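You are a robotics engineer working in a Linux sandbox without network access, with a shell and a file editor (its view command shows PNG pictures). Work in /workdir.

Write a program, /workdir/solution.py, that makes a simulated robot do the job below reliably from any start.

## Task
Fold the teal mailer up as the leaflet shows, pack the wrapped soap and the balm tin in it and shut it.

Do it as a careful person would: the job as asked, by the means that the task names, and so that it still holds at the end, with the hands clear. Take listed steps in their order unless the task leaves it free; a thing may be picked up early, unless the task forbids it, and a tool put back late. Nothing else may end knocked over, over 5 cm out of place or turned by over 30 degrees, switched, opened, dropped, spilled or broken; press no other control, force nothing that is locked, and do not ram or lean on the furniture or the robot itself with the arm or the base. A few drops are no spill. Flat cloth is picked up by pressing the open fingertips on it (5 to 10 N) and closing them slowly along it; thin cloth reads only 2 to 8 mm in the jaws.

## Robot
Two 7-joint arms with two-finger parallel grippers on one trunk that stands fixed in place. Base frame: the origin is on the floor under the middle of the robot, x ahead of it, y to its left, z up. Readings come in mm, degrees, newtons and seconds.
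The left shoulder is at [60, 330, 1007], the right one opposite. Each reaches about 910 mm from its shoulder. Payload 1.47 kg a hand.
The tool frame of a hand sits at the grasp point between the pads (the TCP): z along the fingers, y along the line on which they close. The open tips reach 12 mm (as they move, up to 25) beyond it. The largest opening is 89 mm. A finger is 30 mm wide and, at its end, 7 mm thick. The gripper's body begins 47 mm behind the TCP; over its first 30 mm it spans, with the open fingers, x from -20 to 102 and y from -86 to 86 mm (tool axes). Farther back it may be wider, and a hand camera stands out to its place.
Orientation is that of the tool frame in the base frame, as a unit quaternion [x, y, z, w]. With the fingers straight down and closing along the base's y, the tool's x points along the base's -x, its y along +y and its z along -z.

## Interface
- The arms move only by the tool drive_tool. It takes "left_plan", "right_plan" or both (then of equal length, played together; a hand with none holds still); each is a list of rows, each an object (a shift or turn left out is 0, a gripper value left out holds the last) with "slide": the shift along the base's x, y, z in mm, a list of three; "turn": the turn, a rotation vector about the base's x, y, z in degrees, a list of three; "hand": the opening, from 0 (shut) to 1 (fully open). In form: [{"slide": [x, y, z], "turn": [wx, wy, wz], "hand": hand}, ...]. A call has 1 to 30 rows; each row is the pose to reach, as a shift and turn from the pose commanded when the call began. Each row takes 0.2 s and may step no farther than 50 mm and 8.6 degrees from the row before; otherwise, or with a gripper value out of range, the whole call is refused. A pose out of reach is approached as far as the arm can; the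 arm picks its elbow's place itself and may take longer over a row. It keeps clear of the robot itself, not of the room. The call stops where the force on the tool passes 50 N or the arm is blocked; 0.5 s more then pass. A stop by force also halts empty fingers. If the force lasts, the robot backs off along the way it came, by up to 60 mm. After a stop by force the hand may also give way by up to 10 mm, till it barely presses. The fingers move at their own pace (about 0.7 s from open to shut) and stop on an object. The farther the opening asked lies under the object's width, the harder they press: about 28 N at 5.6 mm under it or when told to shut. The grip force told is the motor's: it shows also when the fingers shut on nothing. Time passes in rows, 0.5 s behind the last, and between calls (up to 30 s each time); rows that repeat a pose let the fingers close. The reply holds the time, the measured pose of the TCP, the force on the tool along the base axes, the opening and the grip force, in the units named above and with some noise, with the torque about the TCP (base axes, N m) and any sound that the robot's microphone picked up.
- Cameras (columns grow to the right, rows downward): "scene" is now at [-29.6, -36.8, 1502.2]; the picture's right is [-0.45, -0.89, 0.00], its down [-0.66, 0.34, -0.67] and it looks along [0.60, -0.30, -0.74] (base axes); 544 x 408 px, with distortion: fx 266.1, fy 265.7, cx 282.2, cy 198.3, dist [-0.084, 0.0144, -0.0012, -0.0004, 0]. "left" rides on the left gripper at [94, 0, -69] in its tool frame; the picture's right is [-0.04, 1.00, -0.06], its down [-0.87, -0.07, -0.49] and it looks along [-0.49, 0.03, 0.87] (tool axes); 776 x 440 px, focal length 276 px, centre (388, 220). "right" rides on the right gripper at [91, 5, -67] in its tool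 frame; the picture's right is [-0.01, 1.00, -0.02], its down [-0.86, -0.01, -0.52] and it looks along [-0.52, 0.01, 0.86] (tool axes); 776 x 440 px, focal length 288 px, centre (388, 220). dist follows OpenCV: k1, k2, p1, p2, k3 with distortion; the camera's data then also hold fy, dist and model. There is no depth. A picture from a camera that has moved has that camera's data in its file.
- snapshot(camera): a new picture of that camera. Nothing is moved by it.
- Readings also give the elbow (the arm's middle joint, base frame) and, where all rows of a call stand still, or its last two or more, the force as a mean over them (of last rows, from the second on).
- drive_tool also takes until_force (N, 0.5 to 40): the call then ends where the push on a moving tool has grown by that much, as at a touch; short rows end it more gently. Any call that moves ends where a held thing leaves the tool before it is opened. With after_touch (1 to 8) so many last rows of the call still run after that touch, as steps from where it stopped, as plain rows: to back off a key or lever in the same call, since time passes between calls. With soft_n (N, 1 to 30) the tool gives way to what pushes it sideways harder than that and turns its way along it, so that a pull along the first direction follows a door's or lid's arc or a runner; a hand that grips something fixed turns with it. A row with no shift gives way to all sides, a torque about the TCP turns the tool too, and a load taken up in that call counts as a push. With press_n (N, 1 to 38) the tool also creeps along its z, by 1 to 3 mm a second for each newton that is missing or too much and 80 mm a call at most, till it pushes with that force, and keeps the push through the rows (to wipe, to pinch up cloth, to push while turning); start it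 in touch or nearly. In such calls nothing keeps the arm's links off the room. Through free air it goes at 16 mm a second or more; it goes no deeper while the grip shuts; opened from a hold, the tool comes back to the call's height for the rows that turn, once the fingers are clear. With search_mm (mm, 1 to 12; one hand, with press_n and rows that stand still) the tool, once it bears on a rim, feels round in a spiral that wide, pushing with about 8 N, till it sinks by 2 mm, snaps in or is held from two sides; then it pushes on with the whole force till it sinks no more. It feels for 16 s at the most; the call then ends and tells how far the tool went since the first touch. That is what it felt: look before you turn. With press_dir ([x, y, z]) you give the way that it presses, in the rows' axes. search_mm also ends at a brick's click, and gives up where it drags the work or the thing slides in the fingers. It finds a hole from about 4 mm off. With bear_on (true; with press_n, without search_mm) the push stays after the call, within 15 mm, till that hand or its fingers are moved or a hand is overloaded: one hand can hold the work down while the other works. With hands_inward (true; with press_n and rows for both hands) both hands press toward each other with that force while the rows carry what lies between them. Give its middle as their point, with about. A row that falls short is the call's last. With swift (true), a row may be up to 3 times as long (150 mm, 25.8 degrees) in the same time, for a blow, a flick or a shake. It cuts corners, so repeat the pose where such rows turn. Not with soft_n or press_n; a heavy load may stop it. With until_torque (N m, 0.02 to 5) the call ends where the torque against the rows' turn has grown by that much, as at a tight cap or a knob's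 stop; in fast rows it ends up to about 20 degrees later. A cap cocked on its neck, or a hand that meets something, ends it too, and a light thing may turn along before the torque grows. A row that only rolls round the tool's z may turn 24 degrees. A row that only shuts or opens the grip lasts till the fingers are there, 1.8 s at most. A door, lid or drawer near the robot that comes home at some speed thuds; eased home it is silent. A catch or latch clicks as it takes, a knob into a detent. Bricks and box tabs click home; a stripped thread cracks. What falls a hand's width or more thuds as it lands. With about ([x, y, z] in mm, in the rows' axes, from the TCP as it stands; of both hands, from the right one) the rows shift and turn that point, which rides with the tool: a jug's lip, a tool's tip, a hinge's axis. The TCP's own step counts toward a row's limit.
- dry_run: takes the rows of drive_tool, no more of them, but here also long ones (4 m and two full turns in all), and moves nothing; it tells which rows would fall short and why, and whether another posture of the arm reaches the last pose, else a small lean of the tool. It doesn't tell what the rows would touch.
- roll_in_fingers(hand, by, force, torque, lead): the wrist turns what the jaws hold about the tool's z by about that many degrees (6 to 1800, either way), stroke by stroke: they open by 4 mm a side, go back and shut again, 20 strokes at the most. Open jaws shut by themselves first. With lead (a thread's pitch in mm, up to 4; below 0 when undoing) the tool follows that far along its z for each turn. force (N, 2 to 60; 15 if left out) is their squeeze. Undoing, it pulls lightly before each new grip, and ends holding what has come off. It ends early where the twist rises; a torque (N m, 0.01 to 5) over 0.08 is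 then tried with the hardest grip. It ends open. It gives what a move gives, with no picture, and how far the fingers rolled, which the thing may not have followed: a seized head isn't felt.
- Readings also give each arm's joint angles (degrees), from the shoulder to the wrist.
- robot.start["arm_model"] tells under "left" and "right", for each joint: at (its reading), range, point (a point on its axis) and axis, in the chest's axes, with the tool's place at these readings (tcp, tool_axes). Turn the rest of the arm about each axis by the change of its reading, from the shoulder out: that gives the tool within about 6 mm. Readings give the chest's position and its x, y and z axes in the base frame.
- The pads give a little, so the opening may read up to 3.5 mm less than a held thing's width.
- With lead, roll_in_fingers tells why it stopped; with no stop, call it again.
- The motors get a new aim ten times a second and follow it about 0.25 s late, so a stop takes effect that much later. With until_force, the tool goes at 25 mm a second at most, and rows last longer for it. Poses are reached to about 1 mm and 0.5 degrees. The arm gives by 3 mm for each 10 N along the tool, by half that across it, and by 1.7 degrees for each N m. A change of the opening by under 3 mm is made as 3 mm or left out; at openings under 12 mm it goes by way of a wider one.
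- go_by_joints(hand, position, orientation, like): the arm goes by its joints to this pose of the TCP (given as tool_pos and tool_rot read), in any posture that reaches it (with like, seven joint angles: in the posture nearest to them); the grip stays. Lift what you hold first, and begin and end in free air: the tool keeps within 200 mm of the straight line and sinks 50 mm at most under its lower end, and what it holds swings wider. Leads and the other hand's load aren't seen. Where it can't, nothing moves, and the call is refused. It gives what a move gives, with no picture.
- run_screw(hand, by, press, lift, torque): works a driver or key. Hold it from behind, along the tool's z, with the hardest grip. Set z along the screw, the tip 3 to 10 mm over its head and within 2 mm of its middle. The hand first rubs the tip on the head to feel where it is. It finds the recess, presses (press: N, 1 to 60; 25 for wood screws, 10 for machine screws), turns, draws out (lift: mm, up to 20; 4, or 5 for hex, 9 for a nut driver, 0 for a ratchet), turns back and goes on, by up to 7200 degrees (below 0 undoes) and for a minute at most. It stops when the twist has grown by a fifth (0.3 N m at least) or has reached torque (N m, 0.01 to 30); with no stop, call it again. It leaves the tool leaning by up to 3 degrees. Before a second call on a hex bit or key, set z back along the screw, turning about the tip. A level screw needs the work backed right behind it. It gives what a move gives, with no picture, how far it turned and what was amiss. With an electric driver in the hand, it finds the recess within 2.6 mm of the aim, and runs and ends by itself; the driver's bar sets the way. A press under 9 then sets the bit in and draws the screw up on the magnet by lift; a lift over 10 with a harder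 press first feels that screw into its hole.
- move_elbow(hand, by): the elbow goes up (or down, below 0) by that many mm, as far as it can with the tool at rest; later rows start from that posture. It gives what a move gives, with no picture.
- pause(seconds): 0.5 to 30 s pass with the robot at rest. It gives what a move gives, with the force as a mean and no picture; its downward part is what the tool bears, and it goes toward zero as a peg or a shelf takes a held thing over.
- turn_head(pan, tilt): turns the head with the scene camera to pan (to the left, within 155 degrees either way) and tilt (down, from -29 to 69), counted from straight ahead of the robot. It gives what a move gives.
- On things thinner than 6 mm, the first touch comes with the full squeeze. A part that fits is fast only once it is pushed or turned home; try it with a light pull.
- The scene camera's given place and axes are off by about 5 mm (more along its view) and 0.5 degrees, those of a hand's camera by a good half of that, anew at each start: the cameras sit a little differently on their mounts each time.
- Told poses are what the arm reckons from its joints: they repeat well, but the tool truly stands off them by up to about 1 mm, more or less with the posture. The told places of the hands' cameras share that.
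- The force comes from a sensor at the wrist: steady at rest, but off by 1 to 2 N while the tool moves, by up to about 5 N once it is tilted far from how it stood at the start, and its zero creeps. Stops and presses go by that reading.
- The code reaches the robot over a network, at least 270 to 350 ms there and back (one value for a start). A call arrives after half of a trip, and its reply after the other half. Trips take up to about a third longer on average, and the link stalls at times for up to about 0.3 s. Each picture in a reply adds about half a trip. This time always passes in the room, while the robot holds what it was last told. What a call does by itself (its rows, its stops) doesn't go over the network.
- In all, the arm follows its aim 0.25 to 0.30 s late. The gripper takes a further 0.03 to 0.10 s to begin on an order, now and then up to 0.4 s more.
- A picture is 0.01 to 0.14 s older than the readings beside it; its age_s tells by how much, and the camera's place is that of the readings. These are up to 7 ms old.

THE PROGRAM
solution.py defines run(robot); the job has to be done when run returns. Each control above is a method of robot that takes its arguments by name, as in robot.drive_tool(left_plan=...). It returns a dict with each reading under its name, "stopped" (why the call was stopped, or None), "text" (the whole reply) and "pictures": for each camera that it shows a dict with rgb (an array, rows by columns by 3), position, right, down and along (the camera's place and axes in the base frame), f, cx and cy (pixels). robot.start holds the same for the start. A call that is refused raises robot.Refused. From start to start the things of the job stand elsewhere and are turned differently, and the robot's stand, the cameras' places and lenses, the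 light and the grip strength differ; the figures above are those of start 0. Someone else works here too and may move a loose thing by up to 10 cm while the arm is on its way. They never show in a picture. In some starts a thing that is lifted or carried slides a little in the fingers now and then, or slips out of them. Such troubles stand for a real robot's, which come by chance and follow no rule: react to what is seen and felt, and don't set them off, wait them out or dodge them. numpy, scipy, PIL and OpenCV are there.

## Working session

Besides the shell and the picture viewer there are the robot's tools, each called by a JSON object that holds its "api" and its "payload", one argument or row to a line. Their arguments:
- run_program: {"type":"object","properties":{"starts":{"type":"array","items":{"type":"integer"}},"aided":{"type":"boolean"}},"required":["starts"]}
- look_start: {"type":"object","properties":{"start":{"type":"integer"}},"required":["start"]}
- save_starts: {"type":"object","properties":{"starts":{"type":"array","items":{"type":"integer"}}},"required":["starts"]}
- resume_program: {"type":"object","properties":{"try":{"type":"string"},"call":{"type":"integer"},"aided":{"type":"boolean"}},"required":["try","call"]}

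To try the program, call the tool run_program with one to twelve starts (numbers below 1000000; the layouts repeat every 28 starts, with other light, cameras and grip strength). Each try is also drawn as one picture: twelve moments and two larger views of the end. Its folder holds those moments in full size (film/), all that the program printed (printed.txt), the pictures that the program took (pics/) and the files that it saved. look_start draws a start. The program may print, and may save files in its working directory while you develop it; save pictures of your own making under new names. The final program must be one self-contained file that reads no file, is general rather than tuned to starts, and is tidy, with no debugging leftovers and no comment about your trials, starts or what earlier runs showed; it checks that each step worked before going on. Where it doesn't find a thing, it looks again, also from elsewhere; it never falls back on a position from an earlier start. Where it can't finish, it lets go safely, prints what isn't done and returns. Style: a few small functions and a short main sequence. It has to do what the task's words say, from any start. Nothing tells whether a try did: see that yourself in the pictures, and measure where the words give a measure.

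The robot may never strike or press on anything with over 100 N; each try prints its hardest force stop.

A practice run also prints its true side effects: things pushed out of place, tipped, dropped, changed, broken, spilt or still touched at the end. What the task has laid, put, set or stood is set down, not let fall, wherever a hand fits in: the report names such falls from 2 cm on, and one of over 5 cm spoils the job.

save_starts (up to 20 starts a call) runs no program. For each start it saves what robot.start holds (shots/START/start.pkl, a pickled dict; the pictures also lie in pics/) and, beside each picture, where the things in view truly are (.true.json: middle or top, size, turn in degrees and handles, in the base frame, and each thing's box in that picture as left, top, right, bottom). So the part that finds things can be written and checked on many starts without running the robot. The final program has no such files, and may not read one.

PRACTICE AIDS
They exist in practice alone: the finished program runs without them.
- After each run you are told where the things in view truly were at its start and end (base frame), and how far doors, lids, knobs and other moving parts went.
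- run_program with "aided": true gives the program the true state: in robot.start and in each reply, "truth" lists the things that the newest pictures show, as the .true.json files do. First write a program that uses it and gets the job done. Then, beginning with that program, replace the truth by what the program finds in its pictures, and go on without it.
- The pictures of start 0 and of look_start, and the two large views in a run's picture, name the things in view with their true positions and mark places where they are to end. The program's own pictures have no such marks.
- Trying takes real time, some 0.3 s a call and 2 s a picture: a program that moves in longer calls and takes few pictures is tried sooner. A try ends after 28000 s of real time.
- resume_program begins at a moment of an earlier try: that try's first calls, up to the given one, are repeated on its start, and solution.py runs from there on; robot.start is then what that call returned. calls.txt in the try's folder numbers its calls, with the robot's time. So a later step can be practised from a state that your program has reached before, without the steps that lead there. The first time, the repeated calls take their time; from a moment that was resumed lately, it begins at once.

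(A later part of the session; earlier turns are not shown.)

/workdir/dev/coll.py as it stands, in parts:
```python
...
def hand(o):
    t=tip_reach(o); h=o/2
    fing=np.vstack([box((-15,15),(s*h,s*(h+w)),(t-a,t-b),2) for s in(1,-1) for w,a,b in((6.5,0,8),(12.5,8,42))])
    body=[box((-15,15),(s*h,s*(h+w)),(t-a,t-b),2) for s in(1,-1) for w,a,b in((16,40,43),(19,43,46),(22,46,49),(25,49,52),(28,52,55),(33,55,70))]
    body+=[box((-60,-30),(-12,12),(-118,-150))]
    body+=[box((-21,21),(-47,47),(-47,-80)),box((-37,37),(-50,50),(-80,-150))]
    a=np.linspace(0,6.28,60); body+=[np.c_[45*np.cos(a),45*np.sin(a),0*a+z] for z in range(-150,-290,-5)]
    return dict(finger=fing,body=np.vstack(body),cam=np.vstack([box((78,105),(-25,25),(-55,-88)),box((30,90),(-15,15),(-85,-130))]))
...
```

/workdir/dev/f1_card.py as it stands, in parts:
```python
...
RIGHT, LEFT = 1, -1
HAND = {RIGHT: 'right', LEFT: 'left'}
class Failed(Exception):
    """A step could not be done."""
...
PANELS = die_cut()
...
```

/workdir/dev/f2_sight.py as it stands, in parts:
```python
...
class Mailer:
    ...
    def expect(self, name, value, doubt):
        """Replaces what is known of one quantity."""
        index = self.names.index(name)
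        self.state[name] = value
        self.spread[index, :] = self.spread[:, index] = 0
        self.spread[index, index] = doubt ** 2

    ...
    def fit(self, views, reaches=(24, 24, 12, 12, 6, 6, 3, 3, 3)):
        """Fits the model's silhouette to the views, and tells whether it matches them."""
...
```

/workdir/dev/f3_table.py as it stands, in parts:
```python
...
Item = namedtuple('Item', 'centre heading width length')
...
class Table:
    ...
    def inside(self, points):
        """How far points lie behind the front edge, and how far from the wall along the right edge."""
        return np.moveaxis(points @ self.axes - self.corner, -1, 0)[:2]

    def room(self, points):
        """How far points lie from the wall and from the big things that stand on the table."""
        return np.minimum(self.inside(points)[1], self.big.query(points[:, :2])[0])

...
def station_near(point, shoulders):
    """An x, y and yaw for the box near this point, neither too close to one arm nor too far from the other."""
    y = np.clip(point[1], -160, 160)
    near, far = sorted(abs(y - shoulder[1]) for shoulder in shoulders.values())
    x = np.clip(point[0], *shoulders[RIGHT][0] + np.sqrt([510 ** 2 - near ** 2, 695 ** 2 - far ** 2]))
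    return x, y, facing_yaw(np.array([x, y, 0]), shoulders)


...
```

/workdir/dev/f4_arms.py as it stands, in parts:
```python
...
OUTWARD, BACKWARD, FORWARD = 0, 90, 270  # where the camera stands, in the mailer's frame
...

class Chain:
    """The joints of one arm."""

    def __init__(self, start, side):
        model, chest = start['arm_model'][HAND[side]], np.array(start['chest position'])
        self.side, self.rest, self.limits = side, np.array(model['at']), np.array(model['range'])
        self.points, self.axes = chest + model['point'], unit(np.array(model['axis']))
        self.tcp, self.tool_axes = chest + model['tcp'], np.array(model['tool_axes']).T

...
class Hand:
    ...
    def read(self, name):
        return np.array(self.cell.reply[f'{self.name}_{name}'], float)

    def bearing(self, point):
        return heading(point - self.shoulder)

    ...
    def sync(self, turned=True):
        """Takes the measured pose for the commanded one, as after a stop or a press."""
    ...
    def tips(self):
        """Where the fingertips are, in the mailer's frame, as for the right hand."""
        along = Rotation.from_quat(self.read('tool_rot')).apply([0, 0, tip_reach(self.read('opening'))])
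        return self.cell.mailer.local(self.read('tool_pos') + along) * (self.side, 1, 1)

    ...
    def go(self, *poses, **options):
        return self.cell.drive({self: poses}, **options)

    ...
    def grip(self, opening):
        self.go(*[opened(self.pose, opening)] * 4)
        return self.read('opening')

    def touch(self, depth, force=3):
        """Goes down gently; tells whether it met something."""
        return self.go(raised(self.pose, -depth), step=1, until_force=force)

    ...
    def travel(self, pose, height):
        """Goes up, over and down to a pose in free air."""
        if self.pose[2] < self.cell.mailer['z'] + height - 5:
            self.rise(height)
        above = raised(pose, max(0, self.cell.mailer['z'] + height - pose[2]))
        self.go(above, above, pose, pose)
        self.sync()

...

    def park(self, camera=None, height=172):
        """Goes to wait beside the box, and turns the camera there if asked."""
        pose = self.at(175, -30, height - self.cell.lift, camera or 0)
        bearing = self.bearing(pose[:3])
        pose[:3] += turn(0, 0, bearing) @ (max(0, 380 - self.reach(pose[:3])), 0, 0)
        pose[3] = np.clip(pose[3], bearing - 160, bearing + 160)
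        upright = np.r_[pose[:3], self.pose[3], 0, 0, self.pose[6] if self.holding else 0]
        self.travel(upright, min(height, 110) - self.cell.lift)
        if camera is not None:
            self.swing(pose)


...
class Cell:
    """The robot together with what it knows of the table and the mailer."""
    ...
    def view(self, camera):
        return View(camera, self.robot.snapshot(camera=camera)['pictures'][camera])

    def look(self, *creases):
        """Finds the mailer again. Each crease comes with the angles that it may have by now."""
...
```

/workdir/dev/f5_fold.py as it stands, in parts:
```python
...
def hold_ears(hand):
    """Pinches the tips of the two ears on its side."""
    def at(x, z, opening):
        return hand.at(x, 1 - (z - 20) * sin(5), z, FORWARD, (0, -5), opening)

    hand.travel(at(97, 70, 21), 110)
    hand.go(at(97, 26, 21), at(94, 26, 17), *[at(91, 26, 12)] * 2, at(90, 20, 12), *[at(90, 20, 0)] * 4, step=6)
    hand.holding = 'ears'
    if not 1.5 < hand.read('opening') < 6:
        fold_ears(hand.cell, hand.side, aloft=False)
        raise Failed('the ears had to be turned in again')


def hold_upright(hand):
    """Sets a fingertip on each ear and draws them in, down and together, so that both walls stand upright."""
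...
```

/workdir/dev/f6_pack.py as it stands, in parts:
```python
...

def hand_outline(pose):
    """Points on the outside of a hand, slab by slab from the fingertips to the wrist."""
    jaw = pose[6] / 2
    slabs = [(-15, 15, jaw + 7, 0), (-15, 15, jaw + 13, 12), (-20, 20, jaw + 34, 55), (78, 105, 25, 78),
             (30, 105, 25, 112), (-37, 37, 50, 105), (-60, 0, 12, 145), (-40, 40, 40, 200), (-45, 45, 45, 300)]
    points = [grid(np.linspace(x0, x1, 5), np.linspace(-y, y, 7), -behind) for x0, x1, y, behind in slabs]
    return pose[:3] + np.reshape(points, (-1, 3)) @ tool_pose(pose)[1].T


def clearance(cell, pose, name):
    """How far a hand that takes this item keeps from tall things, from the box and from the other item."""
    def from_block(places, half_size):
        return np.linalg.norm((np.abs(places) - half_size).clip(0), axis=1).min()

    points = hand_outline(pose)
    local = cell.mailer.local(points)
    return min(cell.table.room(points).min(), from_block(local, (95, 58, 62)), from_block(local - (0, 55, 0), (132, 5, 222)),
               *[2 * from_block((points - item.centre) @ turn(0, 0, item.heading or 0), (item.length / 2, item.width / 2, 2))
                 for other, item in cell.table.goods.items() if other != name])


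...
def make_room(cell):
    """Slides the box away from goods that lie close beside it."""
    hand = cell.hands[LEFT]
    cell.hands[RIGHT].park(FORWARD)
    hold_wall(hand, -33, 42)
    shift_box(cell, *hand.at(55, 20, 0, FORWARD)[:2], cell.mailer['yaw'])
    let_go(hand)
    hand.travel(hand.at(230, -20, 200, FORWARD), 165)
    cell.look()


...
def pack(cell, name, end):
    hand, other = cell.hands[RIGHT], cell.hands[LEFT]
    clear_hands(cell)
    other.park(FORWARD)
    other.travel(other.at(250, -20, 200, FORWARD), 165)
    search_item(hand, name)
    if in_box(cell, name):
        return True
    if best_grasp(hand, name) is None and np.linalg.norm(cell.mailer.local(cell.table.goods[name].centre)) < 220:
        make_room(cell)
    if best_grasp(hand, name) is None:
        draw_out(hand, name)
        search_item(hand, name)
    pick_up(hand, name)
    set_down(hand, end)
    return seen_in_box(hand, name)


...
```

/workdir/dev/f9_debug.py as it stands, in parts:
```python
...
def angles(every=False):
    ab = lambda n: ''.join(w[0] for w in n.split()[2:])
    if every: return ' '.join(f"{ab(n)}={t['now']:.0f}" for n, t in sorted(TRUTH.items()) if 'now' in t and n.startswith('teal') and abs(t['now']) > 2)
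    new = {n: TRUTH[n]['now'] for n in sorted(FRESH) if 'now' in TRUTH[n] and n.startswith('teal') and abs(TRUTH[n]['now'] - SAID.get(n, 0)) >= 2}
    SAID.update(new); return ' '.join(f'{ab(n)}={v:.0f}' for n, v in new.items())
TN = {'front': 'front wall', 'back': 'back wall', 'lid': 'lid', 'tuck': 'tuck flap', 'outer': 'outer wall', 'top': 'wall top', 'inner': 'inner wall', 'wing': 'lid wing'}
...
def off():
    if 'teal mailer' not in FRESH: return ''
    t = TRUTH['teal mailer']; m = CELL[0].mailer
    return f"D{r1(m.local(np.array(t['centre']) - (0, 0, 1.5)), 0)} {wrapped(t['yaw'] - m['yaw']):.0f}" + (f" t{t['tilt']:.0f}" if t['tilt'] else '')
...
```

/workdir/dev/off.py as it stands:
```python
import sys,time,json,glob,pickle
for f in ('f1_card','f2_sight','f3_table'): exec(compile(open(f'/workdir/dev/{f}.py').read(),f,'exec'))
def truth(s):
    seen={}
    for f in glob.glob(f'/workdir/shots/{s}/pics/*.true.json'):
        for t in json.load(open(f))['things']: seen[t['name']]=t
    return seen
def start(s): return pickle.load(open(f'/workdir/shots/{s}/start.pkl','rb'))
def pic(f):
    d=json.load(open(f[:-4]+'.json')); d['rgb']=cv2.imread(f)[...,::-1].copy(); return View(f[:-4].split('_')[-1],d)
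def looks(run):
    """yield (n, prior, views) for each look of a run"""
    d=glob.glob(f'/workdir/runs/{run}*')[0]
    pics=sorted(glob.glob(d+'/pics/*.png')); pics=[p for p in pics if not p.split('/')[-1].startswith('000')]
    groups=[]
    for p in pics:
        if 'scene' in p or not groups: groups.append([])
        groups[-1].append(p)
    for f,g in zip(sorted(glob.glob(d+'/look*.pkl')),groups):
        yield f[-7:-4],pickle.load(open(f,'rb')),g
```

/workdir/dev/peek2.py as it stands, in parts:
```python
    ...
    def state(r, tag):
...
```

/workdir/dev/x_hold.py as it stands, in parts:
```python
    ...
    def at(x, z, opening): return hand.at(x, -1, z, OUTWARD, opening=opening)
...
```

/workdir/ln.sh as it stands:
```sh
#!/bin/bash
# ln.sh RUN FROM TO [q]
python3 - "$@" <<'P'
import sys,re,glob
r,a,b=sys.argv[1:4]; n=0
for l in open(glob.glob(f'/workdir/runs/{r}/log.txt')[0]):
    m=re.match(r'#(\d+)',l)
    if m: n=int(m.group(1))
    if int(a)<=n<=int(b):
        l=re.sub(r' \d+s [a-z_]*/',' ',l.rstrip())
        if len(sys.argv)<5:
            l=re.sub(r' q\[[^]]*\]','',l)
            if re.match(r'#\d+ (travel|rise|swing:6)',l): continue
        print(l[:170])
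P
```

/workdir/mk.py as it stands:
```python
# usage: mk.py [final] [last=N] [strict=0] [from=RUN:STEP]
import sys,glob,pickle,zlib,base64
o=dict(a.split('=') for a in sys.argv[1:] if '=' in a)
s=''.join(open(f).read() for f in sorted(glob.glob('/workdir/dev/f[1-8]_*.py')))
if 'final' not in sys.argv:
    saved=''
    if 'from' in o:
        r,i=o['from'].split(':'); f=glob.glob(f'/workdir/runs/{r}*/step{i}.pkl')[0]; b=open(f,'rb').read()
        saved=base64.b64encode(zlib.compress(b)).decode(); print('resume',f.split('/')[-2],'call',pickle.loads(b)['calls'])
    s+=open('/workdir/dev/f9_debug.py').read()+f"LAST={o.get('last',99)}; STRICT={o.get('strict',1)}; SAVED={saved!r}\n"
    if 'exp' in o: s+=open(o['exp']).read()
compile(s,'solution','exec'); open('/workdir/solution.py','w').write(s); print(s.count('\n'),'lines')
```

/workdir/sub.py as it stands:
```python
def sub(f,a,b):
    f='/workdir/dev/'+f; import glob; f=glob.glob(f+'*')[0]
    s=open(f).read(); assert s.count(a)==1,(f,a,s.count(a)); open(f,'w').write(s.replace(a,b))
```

View /tmp/v.png

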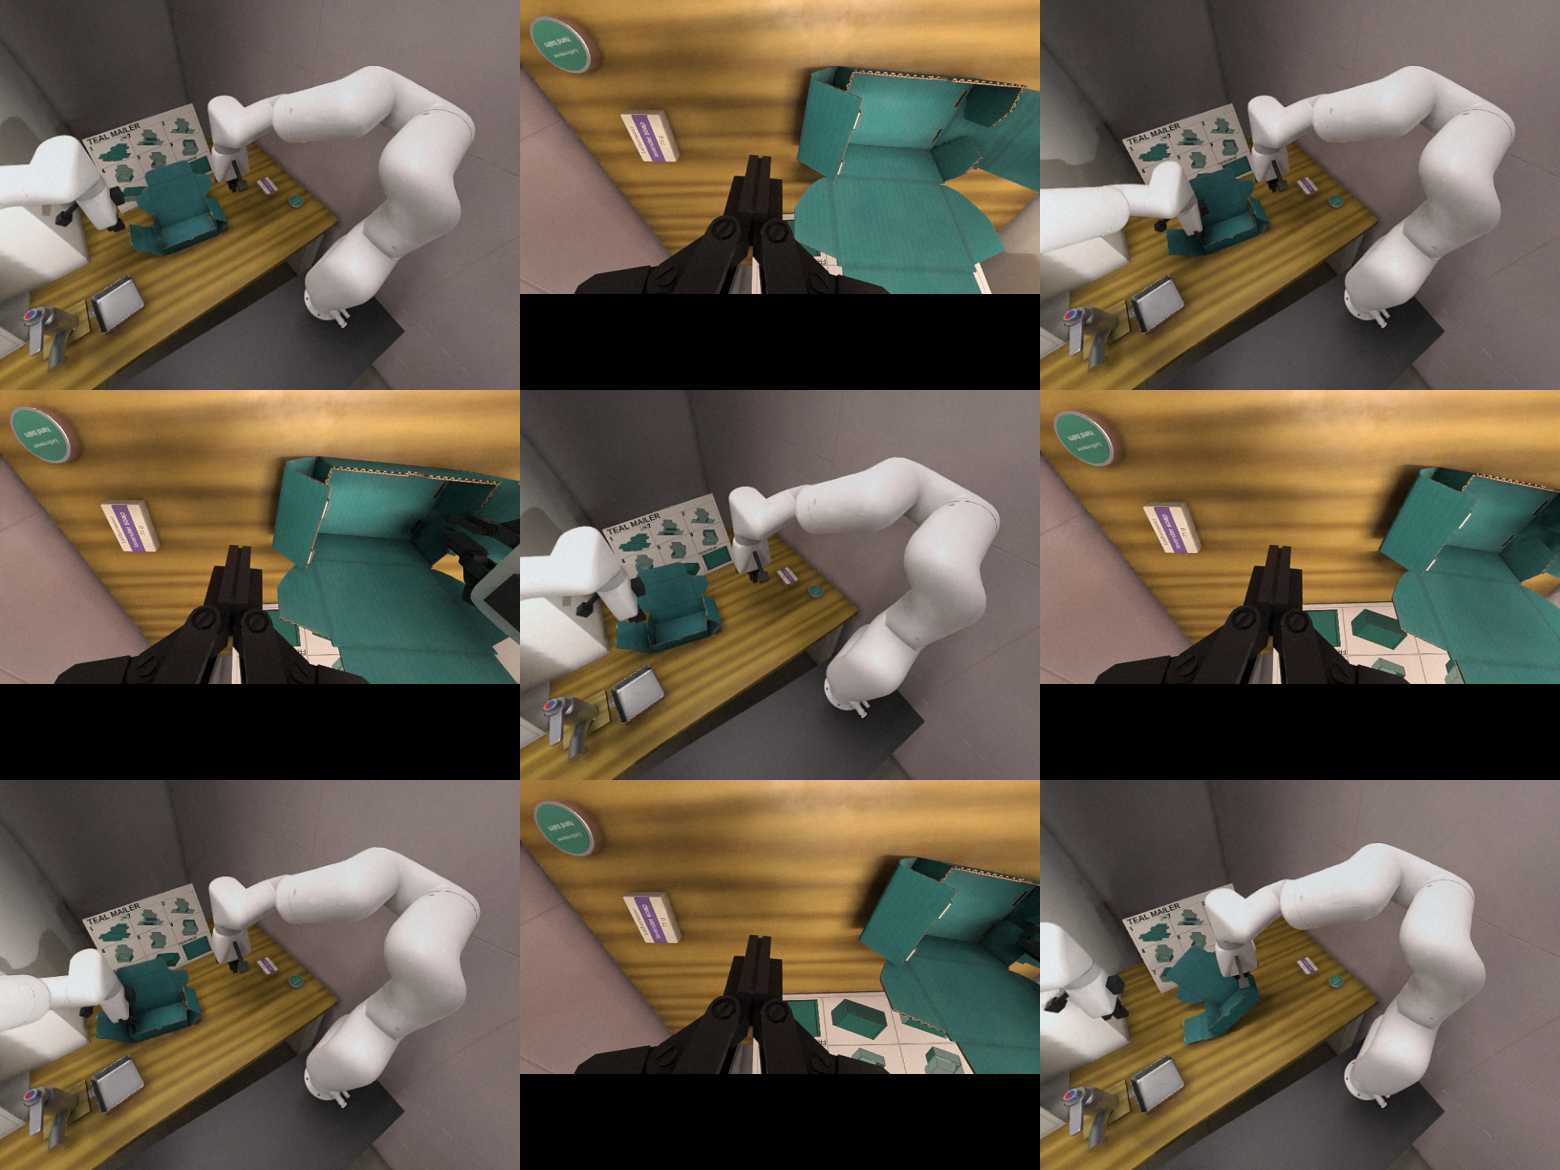

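```bash
cd /workdir && cat dev/f3*.py; python3 - <<'P'
exec(open('/workdir/dev/off.py').read())
for s in (22,):
    for n,t in truth(s).items():
        if not n.startswith('teal mailer '): print(n,{k:v for k,v in t.items() if k not in('name','box')})
P
```

```text
# ---------------------------------------------------------------- the table and the goods

SOAP, TIN = 'wrapped soap', 'balm tin'
GOODS_HEIGHT = 19
TRAY_HEIGHT = 27  # a tray's brown side passes for wood, so it is mapped by its top
Item = namedtuple('Item', 'centre heading width length')


def goods_level(mailer):
    """Points all over the table, at the height of the goods' tops."""
    return grid(np.arange(150, 1000, 2), np.arange(-800, 600, 2), mailer['z'] + GOODS_HEIGHT)


def label_outlines(view, mailer, name):
    """The soap is known by its purple band, the tin by its teal lid, which is greener than the card."""
    spots = goods_level(mailer)
    green, blue = cv2.split(view.at(view.hue, mailer.state, spots))
    lit = view.at(view.rgb, mailer.state, spots)[..., 1] > 30
    teal = lit & (green > 0.2)
    masks = [(blue - 2 * green > 0.42) & (blue - green > 0.1)] if name == SOAP else [teal, lit & (green > 0.08)]
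    if name == TIN and teal.any():
        masks += [teal & (green - blue > np.median((green - blue)[teal]) + more) for more in np.arange(-0.02, 0.09, 0.02)]
    for mask in masks:
        mask = cv2.morphologyEx(np.uint8(mask), cv2.MORPH_CLOSE, np.ones((3, 3)))
        for outline in cv2.findContours(mask, cv2.RETR_LIST, cv2.CHAIN_APPROX_NONE)[0]:
            if 30 < len(outline) < 300 and cv2.contourArea(outline, True) < 0:
                yield np.float32(spots[outline[:, 0, 1], outline[:, 0, 0], :2])


def find_labels(view, mailer, name):
    """The blobs in one view that have the colour, size and shape of an item's label."""
    height = mailer['z'] + GOODS_HEIGHT
    for outline in label_outlines(view, mailer, name):
        centre, sides, angle = cv2.minAreaRect(outline)
        short, long = min(sides) + 2, max(sides) + 2
        middle, radius = cv2.minEnclosingCircle(outline)
        if name == SOAP and 62 < long < 92 and 10 < short < 28:
            yield Item(np.r_[centre, height], angle + 90 * (sides[1] > sides[0]), 0.65 * long, long)
        elif name == TIN and 19 < radius < 30 and cv2.contourArea(outline) > 0.84 * np.pi * radius ** 2:
            yield Item(np.r_[middle, height], None, 2 * radius + 7, 2 * radius + 7)


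def find_rims(view, mailer):
    """The circles in one view that are as wide as the tin: they show it in shade, in glare and upside down."""
    spots = goods_level(mailer)
    shade = np.log(view.at(view.rgb, mailer.state, spots) + 20)
    slopes = cv2.Sobel(shade, -1, 0, 1) + 1j * cv2.Sobel(shade, -1, 1, 0)
    edges = (slopes ** 2).sum(-1) / ((np.abs(slopes) ** 2).sum(-1) + 0.03)
    around = grid(np.arange(-32, 33, 2), np.arange(-32, 33, 2), 0)
    ring = np.exp(-(np.linalg.norm(around, axis=-1) - 26.5) ** 2 / 6)
    roundness = sum(cv2.filter2D(part, -1, ring * wave(2 * heading(around)) / ring.sum())
                    for part, wave in ((edges.real, cos), (edges.imag, sin)))
    peaks = (roundness > 0.78) & (roundness == ndimage.maximum_filter(roundness, 21))
    return [Item(centre, None, 56, 56) for centre in spots[peaks][np.argsort(-roundness[peaks])]]


class Table:
    """A map of the table top: where it is bare, where its edges run, and where the goods lie."""

    CELL = 4

    def __init__(self):
        self.spots = grid(np.arange(0, 1100, self.CELL), np.arange(-850, 750, self.CELL), 0)
        self.wood, self.trays, self.bare = np.zeros((3, *self.spots.shape[:2]), bool)
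        self.goods = {}

    def survey(self, views, mailer):
        """Adds the wood that these views of the flat card show, and finds the front and right edge."""
        spots = self.spots + (0, 0, mailer['z'])
        card = panel_at(mailer.local(spots)) < len(PANELS)
        apart = ndimage.distance_transform_edt(~card) * self.CELL
        for view in views:
            hue = cv2.GaussianBlur(view.at(view.hue, mailer.state, spots), (0, 0), 1)
            red = view.at(view.rgb, mailer.state, spots)[..., 0]
            around = (view.at(view.layers, mailer.state, spots)[..., 1] > 0.5) & (apart > 12) & (apart < 45)
            if around.sum() > 300:
                wood = np.median(hue[around], 0)
                alike = np.linalg.norm(hue - wood, axis=-1) < np.linalg.norm(wood) / 3
                self.wood |= ndimage.binary_opening(alike & (red > 0.55 * np.median(red[around])), iterations=2)
            known = view.at(view.layers, mailer.state, spots + (0, 0, TRAY_HEIGHT))[..., :2].sum(-1) > 0.5
            self.trays |= ndimage.binary_opening(ndimage.binary_fill_holes(known) & ~known, iterations=3)
        self.bare = self.wood & ~self.trays | (apart < 10)
        patches = ndimage.label(self.bare)[0]
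        top = self.spots[self.wood & (patches == np.median(patches[card]))][::3]
        lean = min(np.arange(-44, 45, 0.5), key=lambda a: -((top - top.mean(0)) @ turn(0, 0, a)).min(0).sum())
        self.axes = turn(0, 0, lean)
        self.corner = (top @ self.axes).min(0)
        covered = ~self.bare & (self.inside(self.spots).min(0) > 20)
        self.big = cKDTree(self.spots[ndimage.binary_opening(covered, np.ones((27, 27)))][:, :2])

    def inside(self, points):
        """How far points lie behind the front edge, and how far from the wall along the right edge."""
        return np.moveaxis(points @ self.axes - self.corner, -1, 0)[:2]

    def room(self, points):
        """How far points lie from the wall and from the big things that stand on the table."""
        return np.minimum(self.inside(points)[1], self.big.query(points[:, :2])[0])

    def near_goods(self, margin):
        near = np.zeros_like(self.bare)
        for item in self.goods.values():
            along, across, _ = np.abs((self.spots - item.centre) @ turn(0, 0, item.heading or 0)).transpose(2, 0, 1)
            if item.heading is None:
                along = across = np.hypot(along, across)
            near |= (along < item.length / 2 + margin) & (across < item.width / 2 + margin)
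        return near

    def bare_around(self, item, near, far):
        """Whether an item lies on the table, with bare top between these distances from its middle."""
        apart = np.linalg.norm((self.spots - item.centre)[..., :2], axis=-1)
        around = self.bare[(apart >= near) & (apart < far) & (self.inside(self.spots).min(0) > 10)]
        return self.inside(item.centre).min() > 0 and around.mean() > 0.6

    def spot_goods(self, views, mailer):
        """Notes the goods that lie on the table, each as the nearest view shows it, and returns their names."""
        seen = set()
        for name in (SOAP, TIN):
            found = [(view, item) for view in views for item in find_labels(view, mailer, name)
                     if self.bare_around(item, 50, 80)]
            if name == TIN and not found:
                found = [(view, item) for view in views for item in find_rims(view, mailer) if self.bare_around(item, 0, 30)]
            if found:
                distances = [np.linalg.norm(found[0][1].centre - view.picture['position']) for view, _ in found]
                self.goods[name] = found[np.argmin(distances)][1]
                seen.add(name)
        self.bare |= self.near_goods(32)
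        return seen


PIVOT = np.array([0, 48, 0])


def facing_yaw(points, shoulders):
    """The yaw at which a mailer at these points has its front midway between the two arms."""
    return (heading(points - shoulders[RIGHT]) + heading(points - shoulders[LEFT])) / 2 - 90


def station_near(point, shoulders):
    """An x, y and yaw for the box near this point, neither too close to one arm nor too far from the other."""
    y = np.clip(point[1], -160, 160)
    near, far = sorted(abs(y - shoulder[1]) for shoulder in shoulders.values())
    x = np.clip(point[0], *shoulders[RIGHT][0] + np.sqrt([510 ** 2 - near ** 2, 695 ** 2 - far ** 2]))
    return x, y, facing_yaw(np.array([x, y, 0]), shoulders)


def slide_costs(table, shoulders, yaw):
    """For each place of the flat card's pivot: the cost of passing through it, and of folding there."""
    spots = table.spots[::2, ::2]
    behind_edge, from_wall = table.inside(spots)
    goods = table.near_goods(8)[::2, ::2]
    fixed = ndimage.binary_opening(~table.bare, iterations=2)[::2, ::2]
    fixed = ndimage.binary_dilation(fixed & (behind_edge > 25) | (from_wall < 0))
    edge = behind_edge < 10
    line = np.arange(-44, 45) * 2 * table.CELL
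    around = grid(line, line, 0) @ turn(0, 0, yaw) + PIVOT

    def under(cost, zone):
        return cv2.filter2D(np.float32(cost), -1, np.float32(zone), borderType=cv2.BORDER_REPLICATE).clip(0)

    def zone(side, x0, x1, y0, y1):
        return (side * around[..., 0] > x0) & (side * around[..., 0] < x1) & (around[..., 1] > y0) & (around[..., 1] < y1)

    close = ndimage.binary_dilation(fixed | goods, iterations=2)
    passing = under(10 * fixed + 2 * goods + 0.5 * close + 0.01 * edge, panel_at(around) < len(PANELS))
    passing += under(edge, zone(RIGHT, -80, 80, -45, 110))
    centres = spots - turn(0, 0, yaw) @ PIVOT
    folding = 6 * passing + 0.5 * (yaw - facing_yaw(centres, shoulders)) ** 2
    for side, shoulder in shoulders.items():
        reach = np.linalg.norm((centres - shoulder)[..., :2], axis=-1)
        far_reach = np.linalg.norm((centres + turn(0, 0, yaw) @ (side * 104, 232, 0) - shoulder)[..., :2], axis=-1)
        fingers = zone(side, 80, 128, 210, 255) | zone(-side, 0, 45, -140, -115)
        beside = zone(side, 100, 325, -120, 110) | zone(-side, 140, 180, -105, 105)
        leading = 20 * under(fixed | goods | edge, fingers) + 5 * under(fixed, beside)
        folding += 0.1 * ((460 - reach).clip(0) ** 2 + (reach - 690).clip(0) ** 2)
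        folding += (leading_side(centres) == side) * (leading + 0.2 * (far_reach - 670).clip(0) ** 2)
    return passing + 1, folding


def leading_side(centres):
    """The hand that does the work at the far end of the card."""
    return np.where(centres[..., 1] < 0, RIGHT, LEFT)


def plan_slide(table, mailer, shoulders):
    """The cheapest way for the flat card to a good place to fold it, as rows of x, y and yaw."""
    aim = facing_yaw(mailer.origin, shoulders) - mailer['yaw']
    turns = np.arange(min(aim, 0) // 4 - 4, max(aim, 0) // 4 + 6)
    yaws = mailer['yaw'] + 4 * turns
    window = np.s_[30:100, 45:150]
    passing, folding = np.stack([[cost[window] for cost in slide_costs(table, shoulders, yaw)] for yaw in yaws], 1)
    spots = table.spots[::2, ::2][window]
    nodes = np.arange(passing.size).reshape(passing.shape)
    links = np.hstack([[np.delete(nodes, end, axis).ravel() for end in (0, -1)] for axis in range(3)])
    graph = sparse.coo_matrix((passing.ravel()[links].mean(0), links), shape=(nodes.size, nodes.size))
    pivot = mailer.origin + turn(0, 0, mailer['yaw']) @ PIVOT
    first = nodes[turns == 0].ravel()[np.linalg.norm(spots - pivot, axis=-1).argmin()]
    costs, before = dijkstra(graph, directed=False, indices=first, return_predecessors=True)
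    way = [np.argmin(costs + folding.ravel())]
    while way[0] != first:
        way.insert(0, before[way[0]])
    layers, rows, columns = np.unravel_index(way, nodes.shape)
    pivots = spots[rows, columns] + pivot - spots[rows[0], columns[0]]
    return np.array([(*(spot - turn(0, 0, yaw) @ PIVOT)[:2], yaw) for spot, yaw in zip(pivots, yaws[layers])])
teal mailer {'centre': [427.0, -111.0, 751.0], 'size': [186.0, 113.0, 3.0], 'yaw': -50.0, 'tilt': 0, 'foot_top_z': [749.0, 752.0]}
wrapped soap {'centre': [523.0, -420.0, 759.0], 'size': [83.0, 54.0, 19.0], 'yaw': 179.0, 'tilt': 0, 'foot_top_z': [749.0, 768.0]}
balm tin {'centre': [398.0, -471.0, 758.0], 'size': [58.0, 58.0, 18.0], 'yaw': -79.0, 'tilt': 0, 'foot_top_z': [749.0, 767.0]}
```

```bash
cd /workdir && cat > dev/v_room.py <<'E'
exec(open('/workdir/dev/off.py').read())
for f in ('f4_arms','f5_fold','f6_pack'): exec(open(f'/workdir/dev/{f}.py').read())
import types
def load(d,i):
    S=pickle.load(open(f'{d}/step{i}.pkl','rb'))
    st=dict(start(0)); st.update(S['start'])
    cell=Cell(types.SimpleNamespace(start=st))
    cell.mailer.state,cell.mailer.spread=S['mailer']; cell.lift=S['lift']; cell.lead=S['lead']; cell.station=S.get('station') or station_near(cell.mailer.origin,cell.shoulders)
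    cell.table.__dict__.update(S['table']); t=cell.table; t.big=cKDTree(t.spots[ndimage.binary_opening(~t.bare&(t.inside(t.spots).min(0)>20),np.ones((27,27)))][:,:2]); t.goods={n:Item(*i) for n,i in S['goods'].items()}
    return cell
if __name__=='__main__':
  seen={}
  for d in sorted(glob.glob('/workdir/runs/08[3-8]_*')):
    if glob.glob(d+'/step12.pkl'): seen[int(d.split('start')[-1])%28]=d
  for l,d in sorted(seen.items()):
    c=load(d,12); L,R=c.hands[LEFT],c.hands[RIGHT]
    print(l,d[-11:],np.round(c.mailer.origin),[int(c.table.room(hand_outline(p)).min()) for p in (L.at(175,-30,172,0),L.at(175,-30,172,270),L.at(250,-20,200,270),L.at(285,0,200,270),R.at(175,-30,172,0))])
E
OMP_NUM_THREADS=1 timeout 500 python3 dev/v_room.py
```

```text
0 /083_start0 [ 546. -178.  742.] [209, 242, 177, 138, 142]
1 088_start29 [ 536. -140.  745.] [161, 214, 139, 104, 153]
2 087_start30 [ 541. -160.  747.] [166, 162, 135, 107, 139]
3 086_start31 [584.  66. 735.] [211, 212, 173, 145, 73]
4 088_start32 [459.  -6. 731.] [162, 202, 132, 92, 159]
5 /084_start5 [ 520. -106.  743.] [184, 223, 161, 126, 143]
6 088_start34 [ 535. -143.  735.] [100, 120, 80, 45, 185]
7 086_start35 [508. -80. 730.] [147, 168, 127, 92, 132]
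8 088_start36 [ 542. -159.  747.] [85, 140, 65, 30, 211]
9 /084_start9 [ 520. -100.  735.] [101, 145, 72, 32, 186]
10 086_start38 [507. -80. 748.] [209, 261, 185, 148, 137]
11 088_start39 [473. -28. 747.] [152, 199, 125, 85, 177]
12 086_start40 [ 545. -160.  735.] [147, 143, 116, 92, 156]
13 086_start41 [ 541. -158.  733.] [57, 12, 38, 3, 211]
14 085_start42 [ 547. -160.  735.] [177, 174, 153, 117, 120]
15 087_start43 [ 544. -160.  742.] [64, 88, 31, 2, 194]
16 085_start44 [ 543. -160.  732.] [154, 193, 124, 84, 160]
17 087_start45 [ 541. -157.  734.] [89, 91, 50, 22, 250]
18 085_start46 [ 542. -161.  748.] [113, 157, 85, 44, 189]
19 087_start47 [ 543. -160.  736.] [106, 129, 86, 51, 212]
20 085_start48 [ 539. -151.  737.] [150, 148, 128, 93, 123]
21 087_start49 [588. 123. 734.] [29, 61, 9, 0, 84]
22 085_start50 [503. -69. 751.] [72, 125, 51, 16, 203]
23 086_start51 [ 530. -106.  733.] [130, 161, 97, 60, 193]
24 087_start52 [ 544. -161.  742.] [21, 21, 0, 0, 154]
25 088_start53 [ 529. -126.  732.] [119, 146, 89, 49, 166]
26 086_start54 [ 523. -113.  749.] [116, 147, 96, 61, 155]
27 085_start55 [569. 133. 737.] [254, 249, 226, 201, 118]
```

View /workdir/runs/089_start110/film.png

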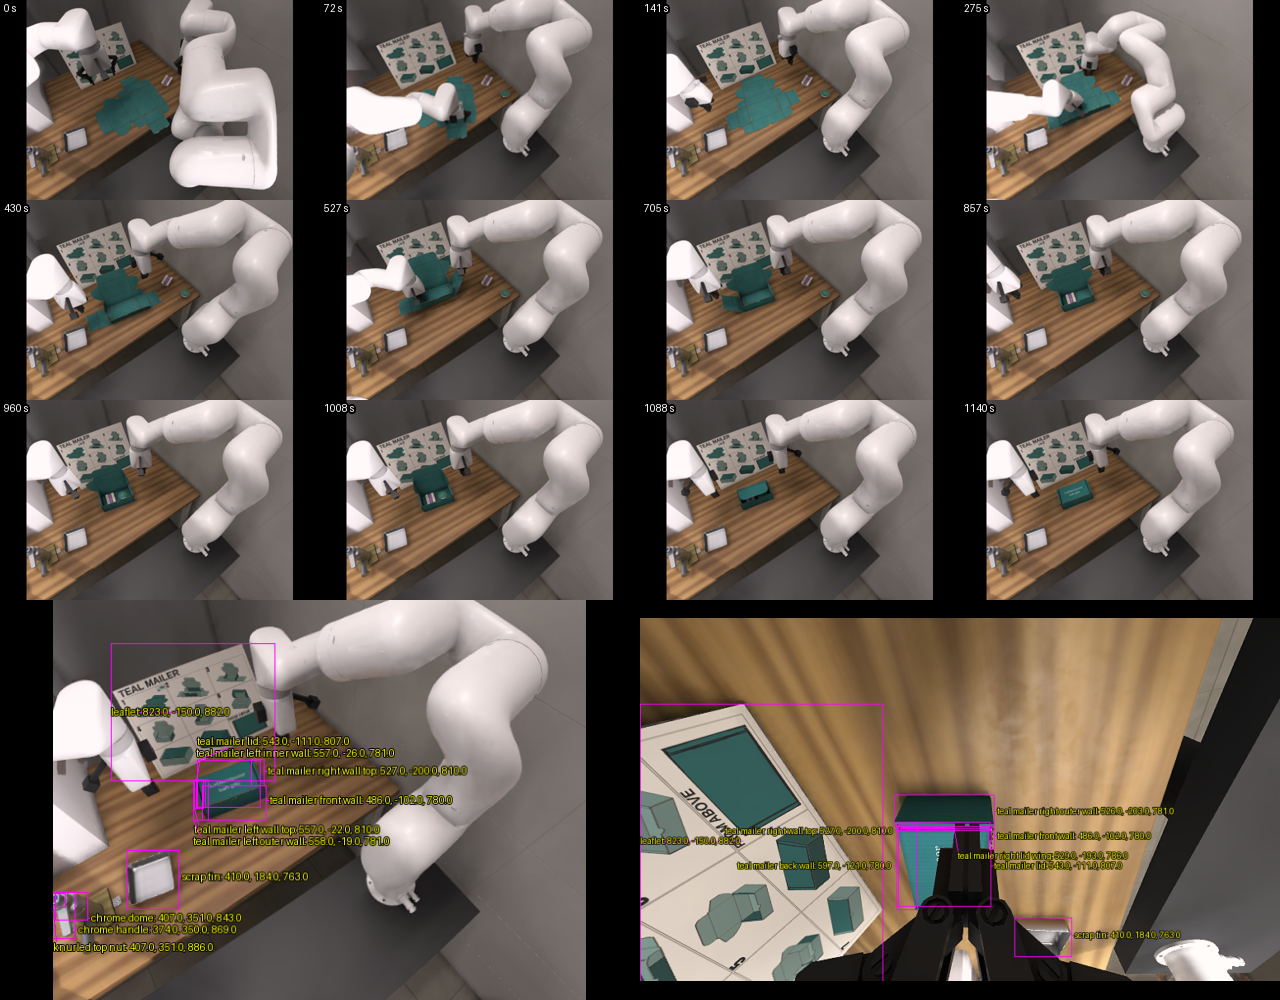

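```bash
cd /workdir && python3 - <<'P'
from sub import sub
import re
f6=open('dev/f6_pack.py').read()
block=f6[f6.index('def hand_outline'):f6.index('def clearance')]
sub('f6',block,'')
sub('f4','class Chain:',block+'class Chain:')
sub('f4','''    def park(self, camera=None, height=172):
        """Goes to wait beside the box, and turns the camera there if asked."""
        pose = self.at(175, -30, height - self.cell.lift, camera or 0)
''','''    def beside_box(self, x, z, camera):
        """A pose to wait in, as far to the front as it takes to keep off the big things on the table."""
        poses = [self.at(x, y, z, camera) for y in range(-30, -131, -20)]
        return next((pose for pose in poses if self.cell.table.room(hand_outline(pose)).min() > 15), poses[0])

    def park(self, camera=None, height=172):
        """Goes to wait beside the box, shuts the empty fingers there and turns the camera if asked."""
        pose = self.beside_box(175, height - self.cell.lift, camera or OUTWARD)
''')
sub('f4','''        upright = np.r_[pose[:3], self.pose[3], 0, 0, self.pose[6] if self.holding else 0]
        self.travel(upright, min(height, 110) - self.cell.lift)
''','''        self.travel(np.r_[pose[:3], self.pose[3], 0, 0, self.pose[6]], min(height, 110) - self.cell.lift)
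        if self.pose[6] and not self.holding:
            self.grip(0)
''')
sub('f6',"hand.travel(hand.at(230, -20, 200, FORWARD), 165)","hand.travel(hand.beside_box(230, 200, FORWARD), 165)")
sub('f6',"other.travel(other.at(250, -20, 200, FORWARD), 165)","other.travel(other.beside_box(250, 200, FORWARD), 165)")
sub('f5','''    def at(x, z, opening):
        return hand.at(x, -1, z, OUTWARD, opening=opening)

    hand.travel(at(99, 66, 50), 120)
    if not hand.touch(16):
        raise Failed('no ears under the holding hand')
    hand.go(at(98, 56, 50), at(92, 54, 46), at(90, 50, 37), at(90, 44, 24), *[at(90, 39, 13)] * 2, step=1.2)
    hand.holding = 'down'
    if not 41 < hand.tips()[2] < 52:
        raise Failed('the walls do not come upright')
    hand.go(at(90, 45, 21), step=1.2)
''','''    def at(x, z, opening, behind=0):
        return hand.at(x, behind / 2 - 1, z + behind / 3, OUTWARD, opening=opening + behind)

    sag = np.clip(72 - hand.cell.mailer['back'], 0, 15)
    hand.travel(at(99, 66, 50, sag), 120)
    if not hand.touch(16):
        raise Failed('no ears under the holding hand')
    hand.go(at(98, 56, 50, sag), at(92, 54, 46, sag), at(90, 50, 37), at(90, 44, 24), *[at(90, 39, 13)] * 2, step=1.2)
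    hand.holding = 'down'
    borne = 42 < hand.tips()[2] < 52
    hand.go(at(90, 45, 21), step=1.2)
    hand.cell.look(('back', (88, 74)))
    if not borne or hand.cell.mailer['back'] < 80:
        raise Failed('the walls do not come upright')
''')
P
cat > dev/x_hold.py <<'E'
def adopt(cell):
    for cam in ('scene', 'left', 'right'): cell.view(cam)
    t = TRUTH['teal mailer']; m = cell.mailer
    m.state.update(x=t['centre'][0], y=t['centre'][1], z=t['centre'][2] - 1.8, yaw=t['yaw'])
    for camera, size in (('scene', 1), ('left', 0.6), ('right', 0.6)):
        for i in range(6): m.expect((camera, i), 0, size * (5 if i < 3 else 0.5))
    for h in cell.hands.values():
        h.pose[6] = h.read('opening'); h.pose[3] = h.bearing(h.read('tool_pos')) - h.side * h.read('joint angles')[6]; h.sync()
def experiment(cell):
    for h in cell.hands.values(): h.holding = None
    adopt(cell); m = cell.mailer
    views = [cell.view(c) for c in ('scene', 'left', 'right')]
    for k in PANELS:
        n = 'teal mailer ' + (TN.get(k, k) if isinstance(k, str) else HAND[k[1]] + ' ' + TN.get(k[0], k[0]))
        if k != 'floor': m.expect(k, TRUTH[n]['now'] if n in TRUTH else m[k], 1 if n in TRUTH else 8)
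    for n in ('x', 'y', 'yaw'): m.expect(n, m[n], 0.4)
    print(m.fit(views), angles(True), off())
    if TRUTH['teal mailer right inner wall']['now'] > 20: cell.curled.add(RIGHT)
    return True
E
python3 mk.py from=085_start50:10 exp=dev/x_hold.py strict=0 last=12
```

```text
resume 085_start50 call 238
1748 lines
```

{"api": "resume_program", "payload": {
  "try": "089_start106",
  "call": 273,
  "aided": true
}}

```text
start 106: the program ran to its end; ended at 832 s after 83 calls; force stops 1, the hardest at 50 N; side effects: none; picture: runs/094_start106/film.png
truly, at the start (base frame, mm): teal mailer middle [427.0, -111.0, 751.0], turned -50.0 degrees; wrapped soap middle [523.0, -420.0, 759.0], turned 179.0 degrees; teal mailer inside top [430.0, -108.0, 752.0], turned -50.0 degrees; balm tin middle [398.0, -471.0, 758.0], turned -79.0 degrees; teal mailer left outer wall middle [347.0, -17.0, 751.0], turned to -0.0 degrees (shut 90.0, open 0.0); teal mailer right front ear middle [437.0, -253.0, 751.0], turned to -0.0 degrees (shut 90.0, open 0.0); teal mailer left wall top middle [326.0, 8.0, 751.0], turned to 0.0 degrees (shut 90.0, open 0.0); teal mailer left back ear middle [417.0, 32.0, 751.0], turned to 0.0 degrees (shut 90.0, open 0.0); teal mailer left front ear middle [288.0, -78.0, 751.0], turned to -0.0 degrees (shut 90.0, open 0.0); teal mailer back wall middle [493.0, -55.0, 751.0], turned to -0.0 degrees (shut 90.0, open 0.0); teal mailer front wall middle [362.0, -166.0, 751.0], turned to 0.0 degrees (shut 90.0, open 0.0); teal mailer left inner wall middle [305.0, 33.0, 751.0], turned to 0.0 degrees (shut 90.0, open 0.0); teal mailer left lid wing middle [491.0, 79.0, 751.0], turned to 0.0 degrees (shut 90.0, open 0.0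); teal mailer lid middle [557.0, 0.0, 751.0], turned to -0.0 degrees (shut 90.0, open 0.0); teal mailer right outer wall middle [507.0, -204.0, 751.0], turned to -0.0 degrees (shut 90.0, open 0.0); teal mailer right inner wall middle [549.0, -254.0, 751.0], turned to 0.0 degrees (shut 90.0, open 0.0)
truly, at the end (base frame, mm): teal mailer middle [450.0, 27.0, 751.0], turned -109.0 degrees; wrapped soap middle [523.0, -420.0, 759.0], turned 179.0 degrees; teal mailer inside top [454.0, 26.0, 752.0], turned -109.0 degrees; balm tin middle [398.0, -471.0, 758.0], turned -79.0 degrees; teal mailer right inner wall middle [411.0, -87.0, 821.0], turned to 54.3 degrees (shut 90.0, open 0.0); teal mailer left lid wing middle [559.0, 99.0, 860.0], turned to -1.5 degrees (shut 90.0, open 0.0); teal mailer right front ear middle [376.0, -48.0, 786.0], turned to 77.8 degrees (shut 90.0, open 0.0); teal mailer right wall top middle [406.0, -103.0, 795.0], turned to 28.2 degrees (shut 90.0, open 0.0); teal mailer right lid wing middle [491.0, -97.0, 860.0], turned to -0.8 degrees (shut 90.0, open 0.0); teal mailer right outer wall middle [413.0, -82.0, 771.0], turned to 43.6 degrees (shut 90.0, open 0.0); teal mailer front wall middle [386.0, 49.0, 777.0], turned to 65.9 degrees (shut 90.0, open 0.0); teal mailer right back ear middle [464.0, -80.0, 787.0], turned to 73.1 degrees (shut 90.0, open 0.0); teal mailer tuck flap middle [520.0, 3.0, 939.0], turned to -0.9 degrees (shut 90.0, open 0.0); teal mailer lid middle [525.0, 1.0, 859.0], turned to 29.6 degrees (shut 90.0, open 0.0); teal mailer left inner wall middle [502.0, 179.0, 818.0], turned to 0.9 degrees (shut 90.0, open 0.0); teal mailer left back ear middle [526.0, 102.0, 787.0], turned to 76.3 degrees (shut 90.0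, open 0.0)
truly, parts that move: teal mailer left outer wall turns from 90 (shut) to 0 (open) degrees: -0 at the start, -0 to 49 on the way, 43.1 at the end; teal mailer right front ear turns from 90 (shut) to 0 (open) degrees: -0 at the start, -0 to 90 on the way, 77.8 at the end; teal mailer left wall top turns from 90 (shut) to 0 (open) degrees: 0 at the start, 0 to 1.2 on the way, 0.9 at the end; teal mailer left back ear turns from 90 (shut) to 0 (open) degrees: 0 at the start, 0 to 79.7 on the way, 76.3 at the end; teal mailer left front ear turns from 90 (shut) to 0 (open) degrees: -0 at the start, -0 to 87.3 on the way, 78.5 at the end; teal mailer back wall turns from 90 (shut) to 0 (open) degrees: -0 at the start, -0 to 87.7 on the way, 72.1 at the end; teal mailer front wall turns from 90 (shut) to 0 (open) degrees: 0 at the start, 0 to 90.8 on the way, 65.9 at the end; teal mailer left inner wall turns from 90 (shut) to 0 (open) degrees: 0 at the start, 0 to 1.3 on the way, 0.9 at the end
 readings are from after the stop); the commanded pose is now the measured one
  !#308 park/travel:719 the left forearm leant on something,up to 16 N | stopped in row 2 (left hand): the arm was blocked; the commanded pose is now the measured one
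  !#310 park/travel:719 the left forearm leant on something,up to 40 N | stopped in row 2 (left hand): the arm was blocked; the commanded pose is now the measured one
stopped in row 2 (left hand): the arm was blocked; the commanded pose is now the measured one
  !#311 park/travel:719 the left forearm leant on something,up to 30 N | stopped in row 3 (left hand): the arm was blocked (forearm on something outside); the commanded pose is now the measured
10 lock_side: stopped in row 3 (left hand): the arm was blocked (forearm on something outside); the commanded pose is now the measured one
  !#312 park/travel:719 the left forearm leant on something,up to 6 N
  !#313 park/travel:719 the left forearm leant on something,up to 24 N | stopped in row 3 (left hand): the arm was blocked (forearm on something outside); the commanded pose is now the measured
stopped in row 3 (left hand): the arm was blocked (forearm on something outside); the commanded pose is now the measured one
  !#314 park/travel:719 the left forearm leant on something,up to 32 N | stopped in row 3 (left hand): the arm was blocked; the commanded pose is now the measured one
  !#315 park/travel:719 the left forearm leant on something,up to 7 N
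  !#316 park/travel:719 the left forearm leant on something,up to 45 N
  !#317 park/grip:703 the left forearm leant on something,up to 50 N | stopped in row 3 (left hand): the arm was blocked (forearm on something outside); the commanded pose is now the measured
stopped in row 3 (left hand): the arm was blocked (forearm on something outside); the commanded pose is now the measured one
  !#318 park/travel:719 the left forearm leant on something,up to 35 N
  !#319 park/travel:719 the left forearm leant on something,up to 54 N | stopped in row 2 (left hand): the arm was blocked (forearm on something outside); the commanded pose is now the measured
10 lock_side: stopped in row 2 (left hand): the arm was blocked (forearm on something outside); the commanded pose is now the measured one
  !#320 park/travel:719 the left forearm leant on something,up to 14 N
  !#321 park/travel:719 the left forearm leant on something,up to 41 N
END 10 #321 bw=72 fw=66 lbe=76 lfe=78 low=43 l=30 rbe=73 rfe=78 riw=54 row=44 rwt=28 D[77,-37,0] 37
```

```bash
cd /workdir && ./ln.sh 094_start106 238 308
```

```text
#249 swing:726 l[174.8,-29.8,125.2] F[-0.5,0.1,0.8] o0  D[0,0,0] 0
#251 swing:726 r[174.6,-30.0,124.7] F[-0.2,0.7,-0.1] o0  D[0,0,0] 0
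  look251 [489.8,-68.2,749.2,-95.1] rwt:40/28 riw:45/55 c0.11 |  D[0,0,0] 0
#256 touch:708 l[99.2,0.9,58.3] F[-0.3,-0.5,2.8] o54  D[0,1,0] -1
#257 hold_upright:981 l[88.7,1.8,45.8] F[0.0,0.4,11.1] o12 bw=88 fw=91 lbe=80 lfe=85 low=29 D[0,1,0] -1
#258 hold_upright:984 l[89.3,-0.1,46.7] F[-1.0,0.4,4.6] o21 fw=89 low=33 D[0,1,0] -1
  look258 [489.9,-67.4,749.2,-95.6] fw:77/89 riw:47/55 lbe:69/80 c0.07 |  D[0,1,0] -0
  look260 [489.8,-67.4,749.2,-95.6] fw:77/89 lbe:69/80 c0.08 | bw=87 fw=89 lbe=80 lfe=85 low=33 rbe=73 rfe=80 riw=55 row=52 rwt=28 D[1,1,0] -0
#263 stand_outer_wall:1215 r[209.9,-10.7,33.8] F[0.0,0.5,-0.2] o45 H[0,0,5] low=35 row=46 D[1,1,0] -0
#264 stand_outer_wall:1217 r[130.4,-11.3,54.8] F[1.4,0.7,0.2] o45 H[0,0,5] rbe=90 rfe=90 row=90 D[1,0,1] -0 t1
#265 roll_inner_wall:1230 r[89.0,-11.9,58.2] F[0.0,0.6,0.3] o45 H[0,0,1] bw=79 fw=81 lbe=77 lfe=79 low=42 rbe=80 rfe=81 row=56 D[-67,4,0] -4
#266 roll_inner_wall:1235 r[74.7,-10.7,45.2] F[0.3,0.4,1.1] o45 H[0,0,1] rbe=73 rfe=78 riw=59 row=39 rwt=31 D[-97,10,0] -5
#267 rock_walls:994 l[88.7,-2.2,44.5] F[-0.4,0.1,0.7] o21  D[-98,10,0] -5
#268 roll_inner_wall:1237 r[81.3,-9.2,29.0] F[-0.2,0.4,0.2] o31 H[0,0,0] riw=55 row=42 rwt=28 D[-98,10,0] -5
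#269 roll_inner_wall:1239 r[89.4,-8.3,10.3] F[-0.3,0.4,0.2] o0 H[0,0,0]  D[-98,10,0] -5
#270 grip:703 r[89.4,-8.1,10.6] F[-0.2,0.5,0.1] o25 H[0,0,1]  D[-98,10,0] -5
#273 grip:703 r[174.5,-29.6,125.2] F[-0.3,0.4,0.3] o0 H[0,0,1]  D[-98,10,0] -5
#276 grip:703 l[175.1,-30.0,124.8] F[-0.5,0.1,0.7] o0  D[-98,10,0] -5
#280 swing:726 l[174.5,-30.1,124.9] F[-0.3,0.0,0.6] o0  D[-98,10,0] -5
#282 swing:726 r[175.2,-30.1,125.1] F[-0.1,0.3,0.3] o0  D[-98,10,0] -5
  look282 [606.4,21.8,749.2,-145.1] rwt:52/28 lbe:69/77 low:34/43 LOST |  D[76,-62,0] 44
#291 swing:726 l[175.2,-30.2,125.1] F[0.1,0.4,0.5] o0  D[75,-63,0] 43
#293 swing:726 r[174.7,-29.8,125.1] F[-0.5,0.2,0.2] o0  D[75,-63,0] 43
  look293 [513.8,28.5,749.3,-101.1] rwt:56/28 riw:69/54 c0.17 |  D[-2,-5,0] -1
#298 touch:708 l[98.6,11.0,86.5] F[0.8,0.1,2.7] o50  D[23,-39,0] 9
#299 hold_upright:981 l[95.9,-0.8,54.3] F[-0.3,-0.1,0.4] o48 l=17 D[63,-95,35] 20 t39
#300 hold_upright:981 l[88.8,-1.2,40.0] F[-0.3,-1.3,4.4] o18 llw=-9 D[55,-89,60] 13 t58
#301 hold_upright:984 l[89.8,-0.9,44.9] F[-0.3,0.7,2.4] o21  D[54,-101,60] 10 t53
  look301 [534.3,39.0,749.3,-146.0] rwt:56/28 riw:69/54 LOST |  D[133,-36,60] 55 t53
  !#305 travel/rise:711 stopped in row 1 (left hand): the held thing left the tool; the commanded pose is now the measured one
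  !#307 park/travel:719 the left forearm leant on something,up to 12 N | stopped in row 6 (left hand): the force on the tool passed its limit at 50 N (the readings are fr
  !#308 park/travel:719 the left forearm leant on something,up to 16 N | stopped in row 2 (left hand): the arm was blocked; the commanded pose is now the measured one
```

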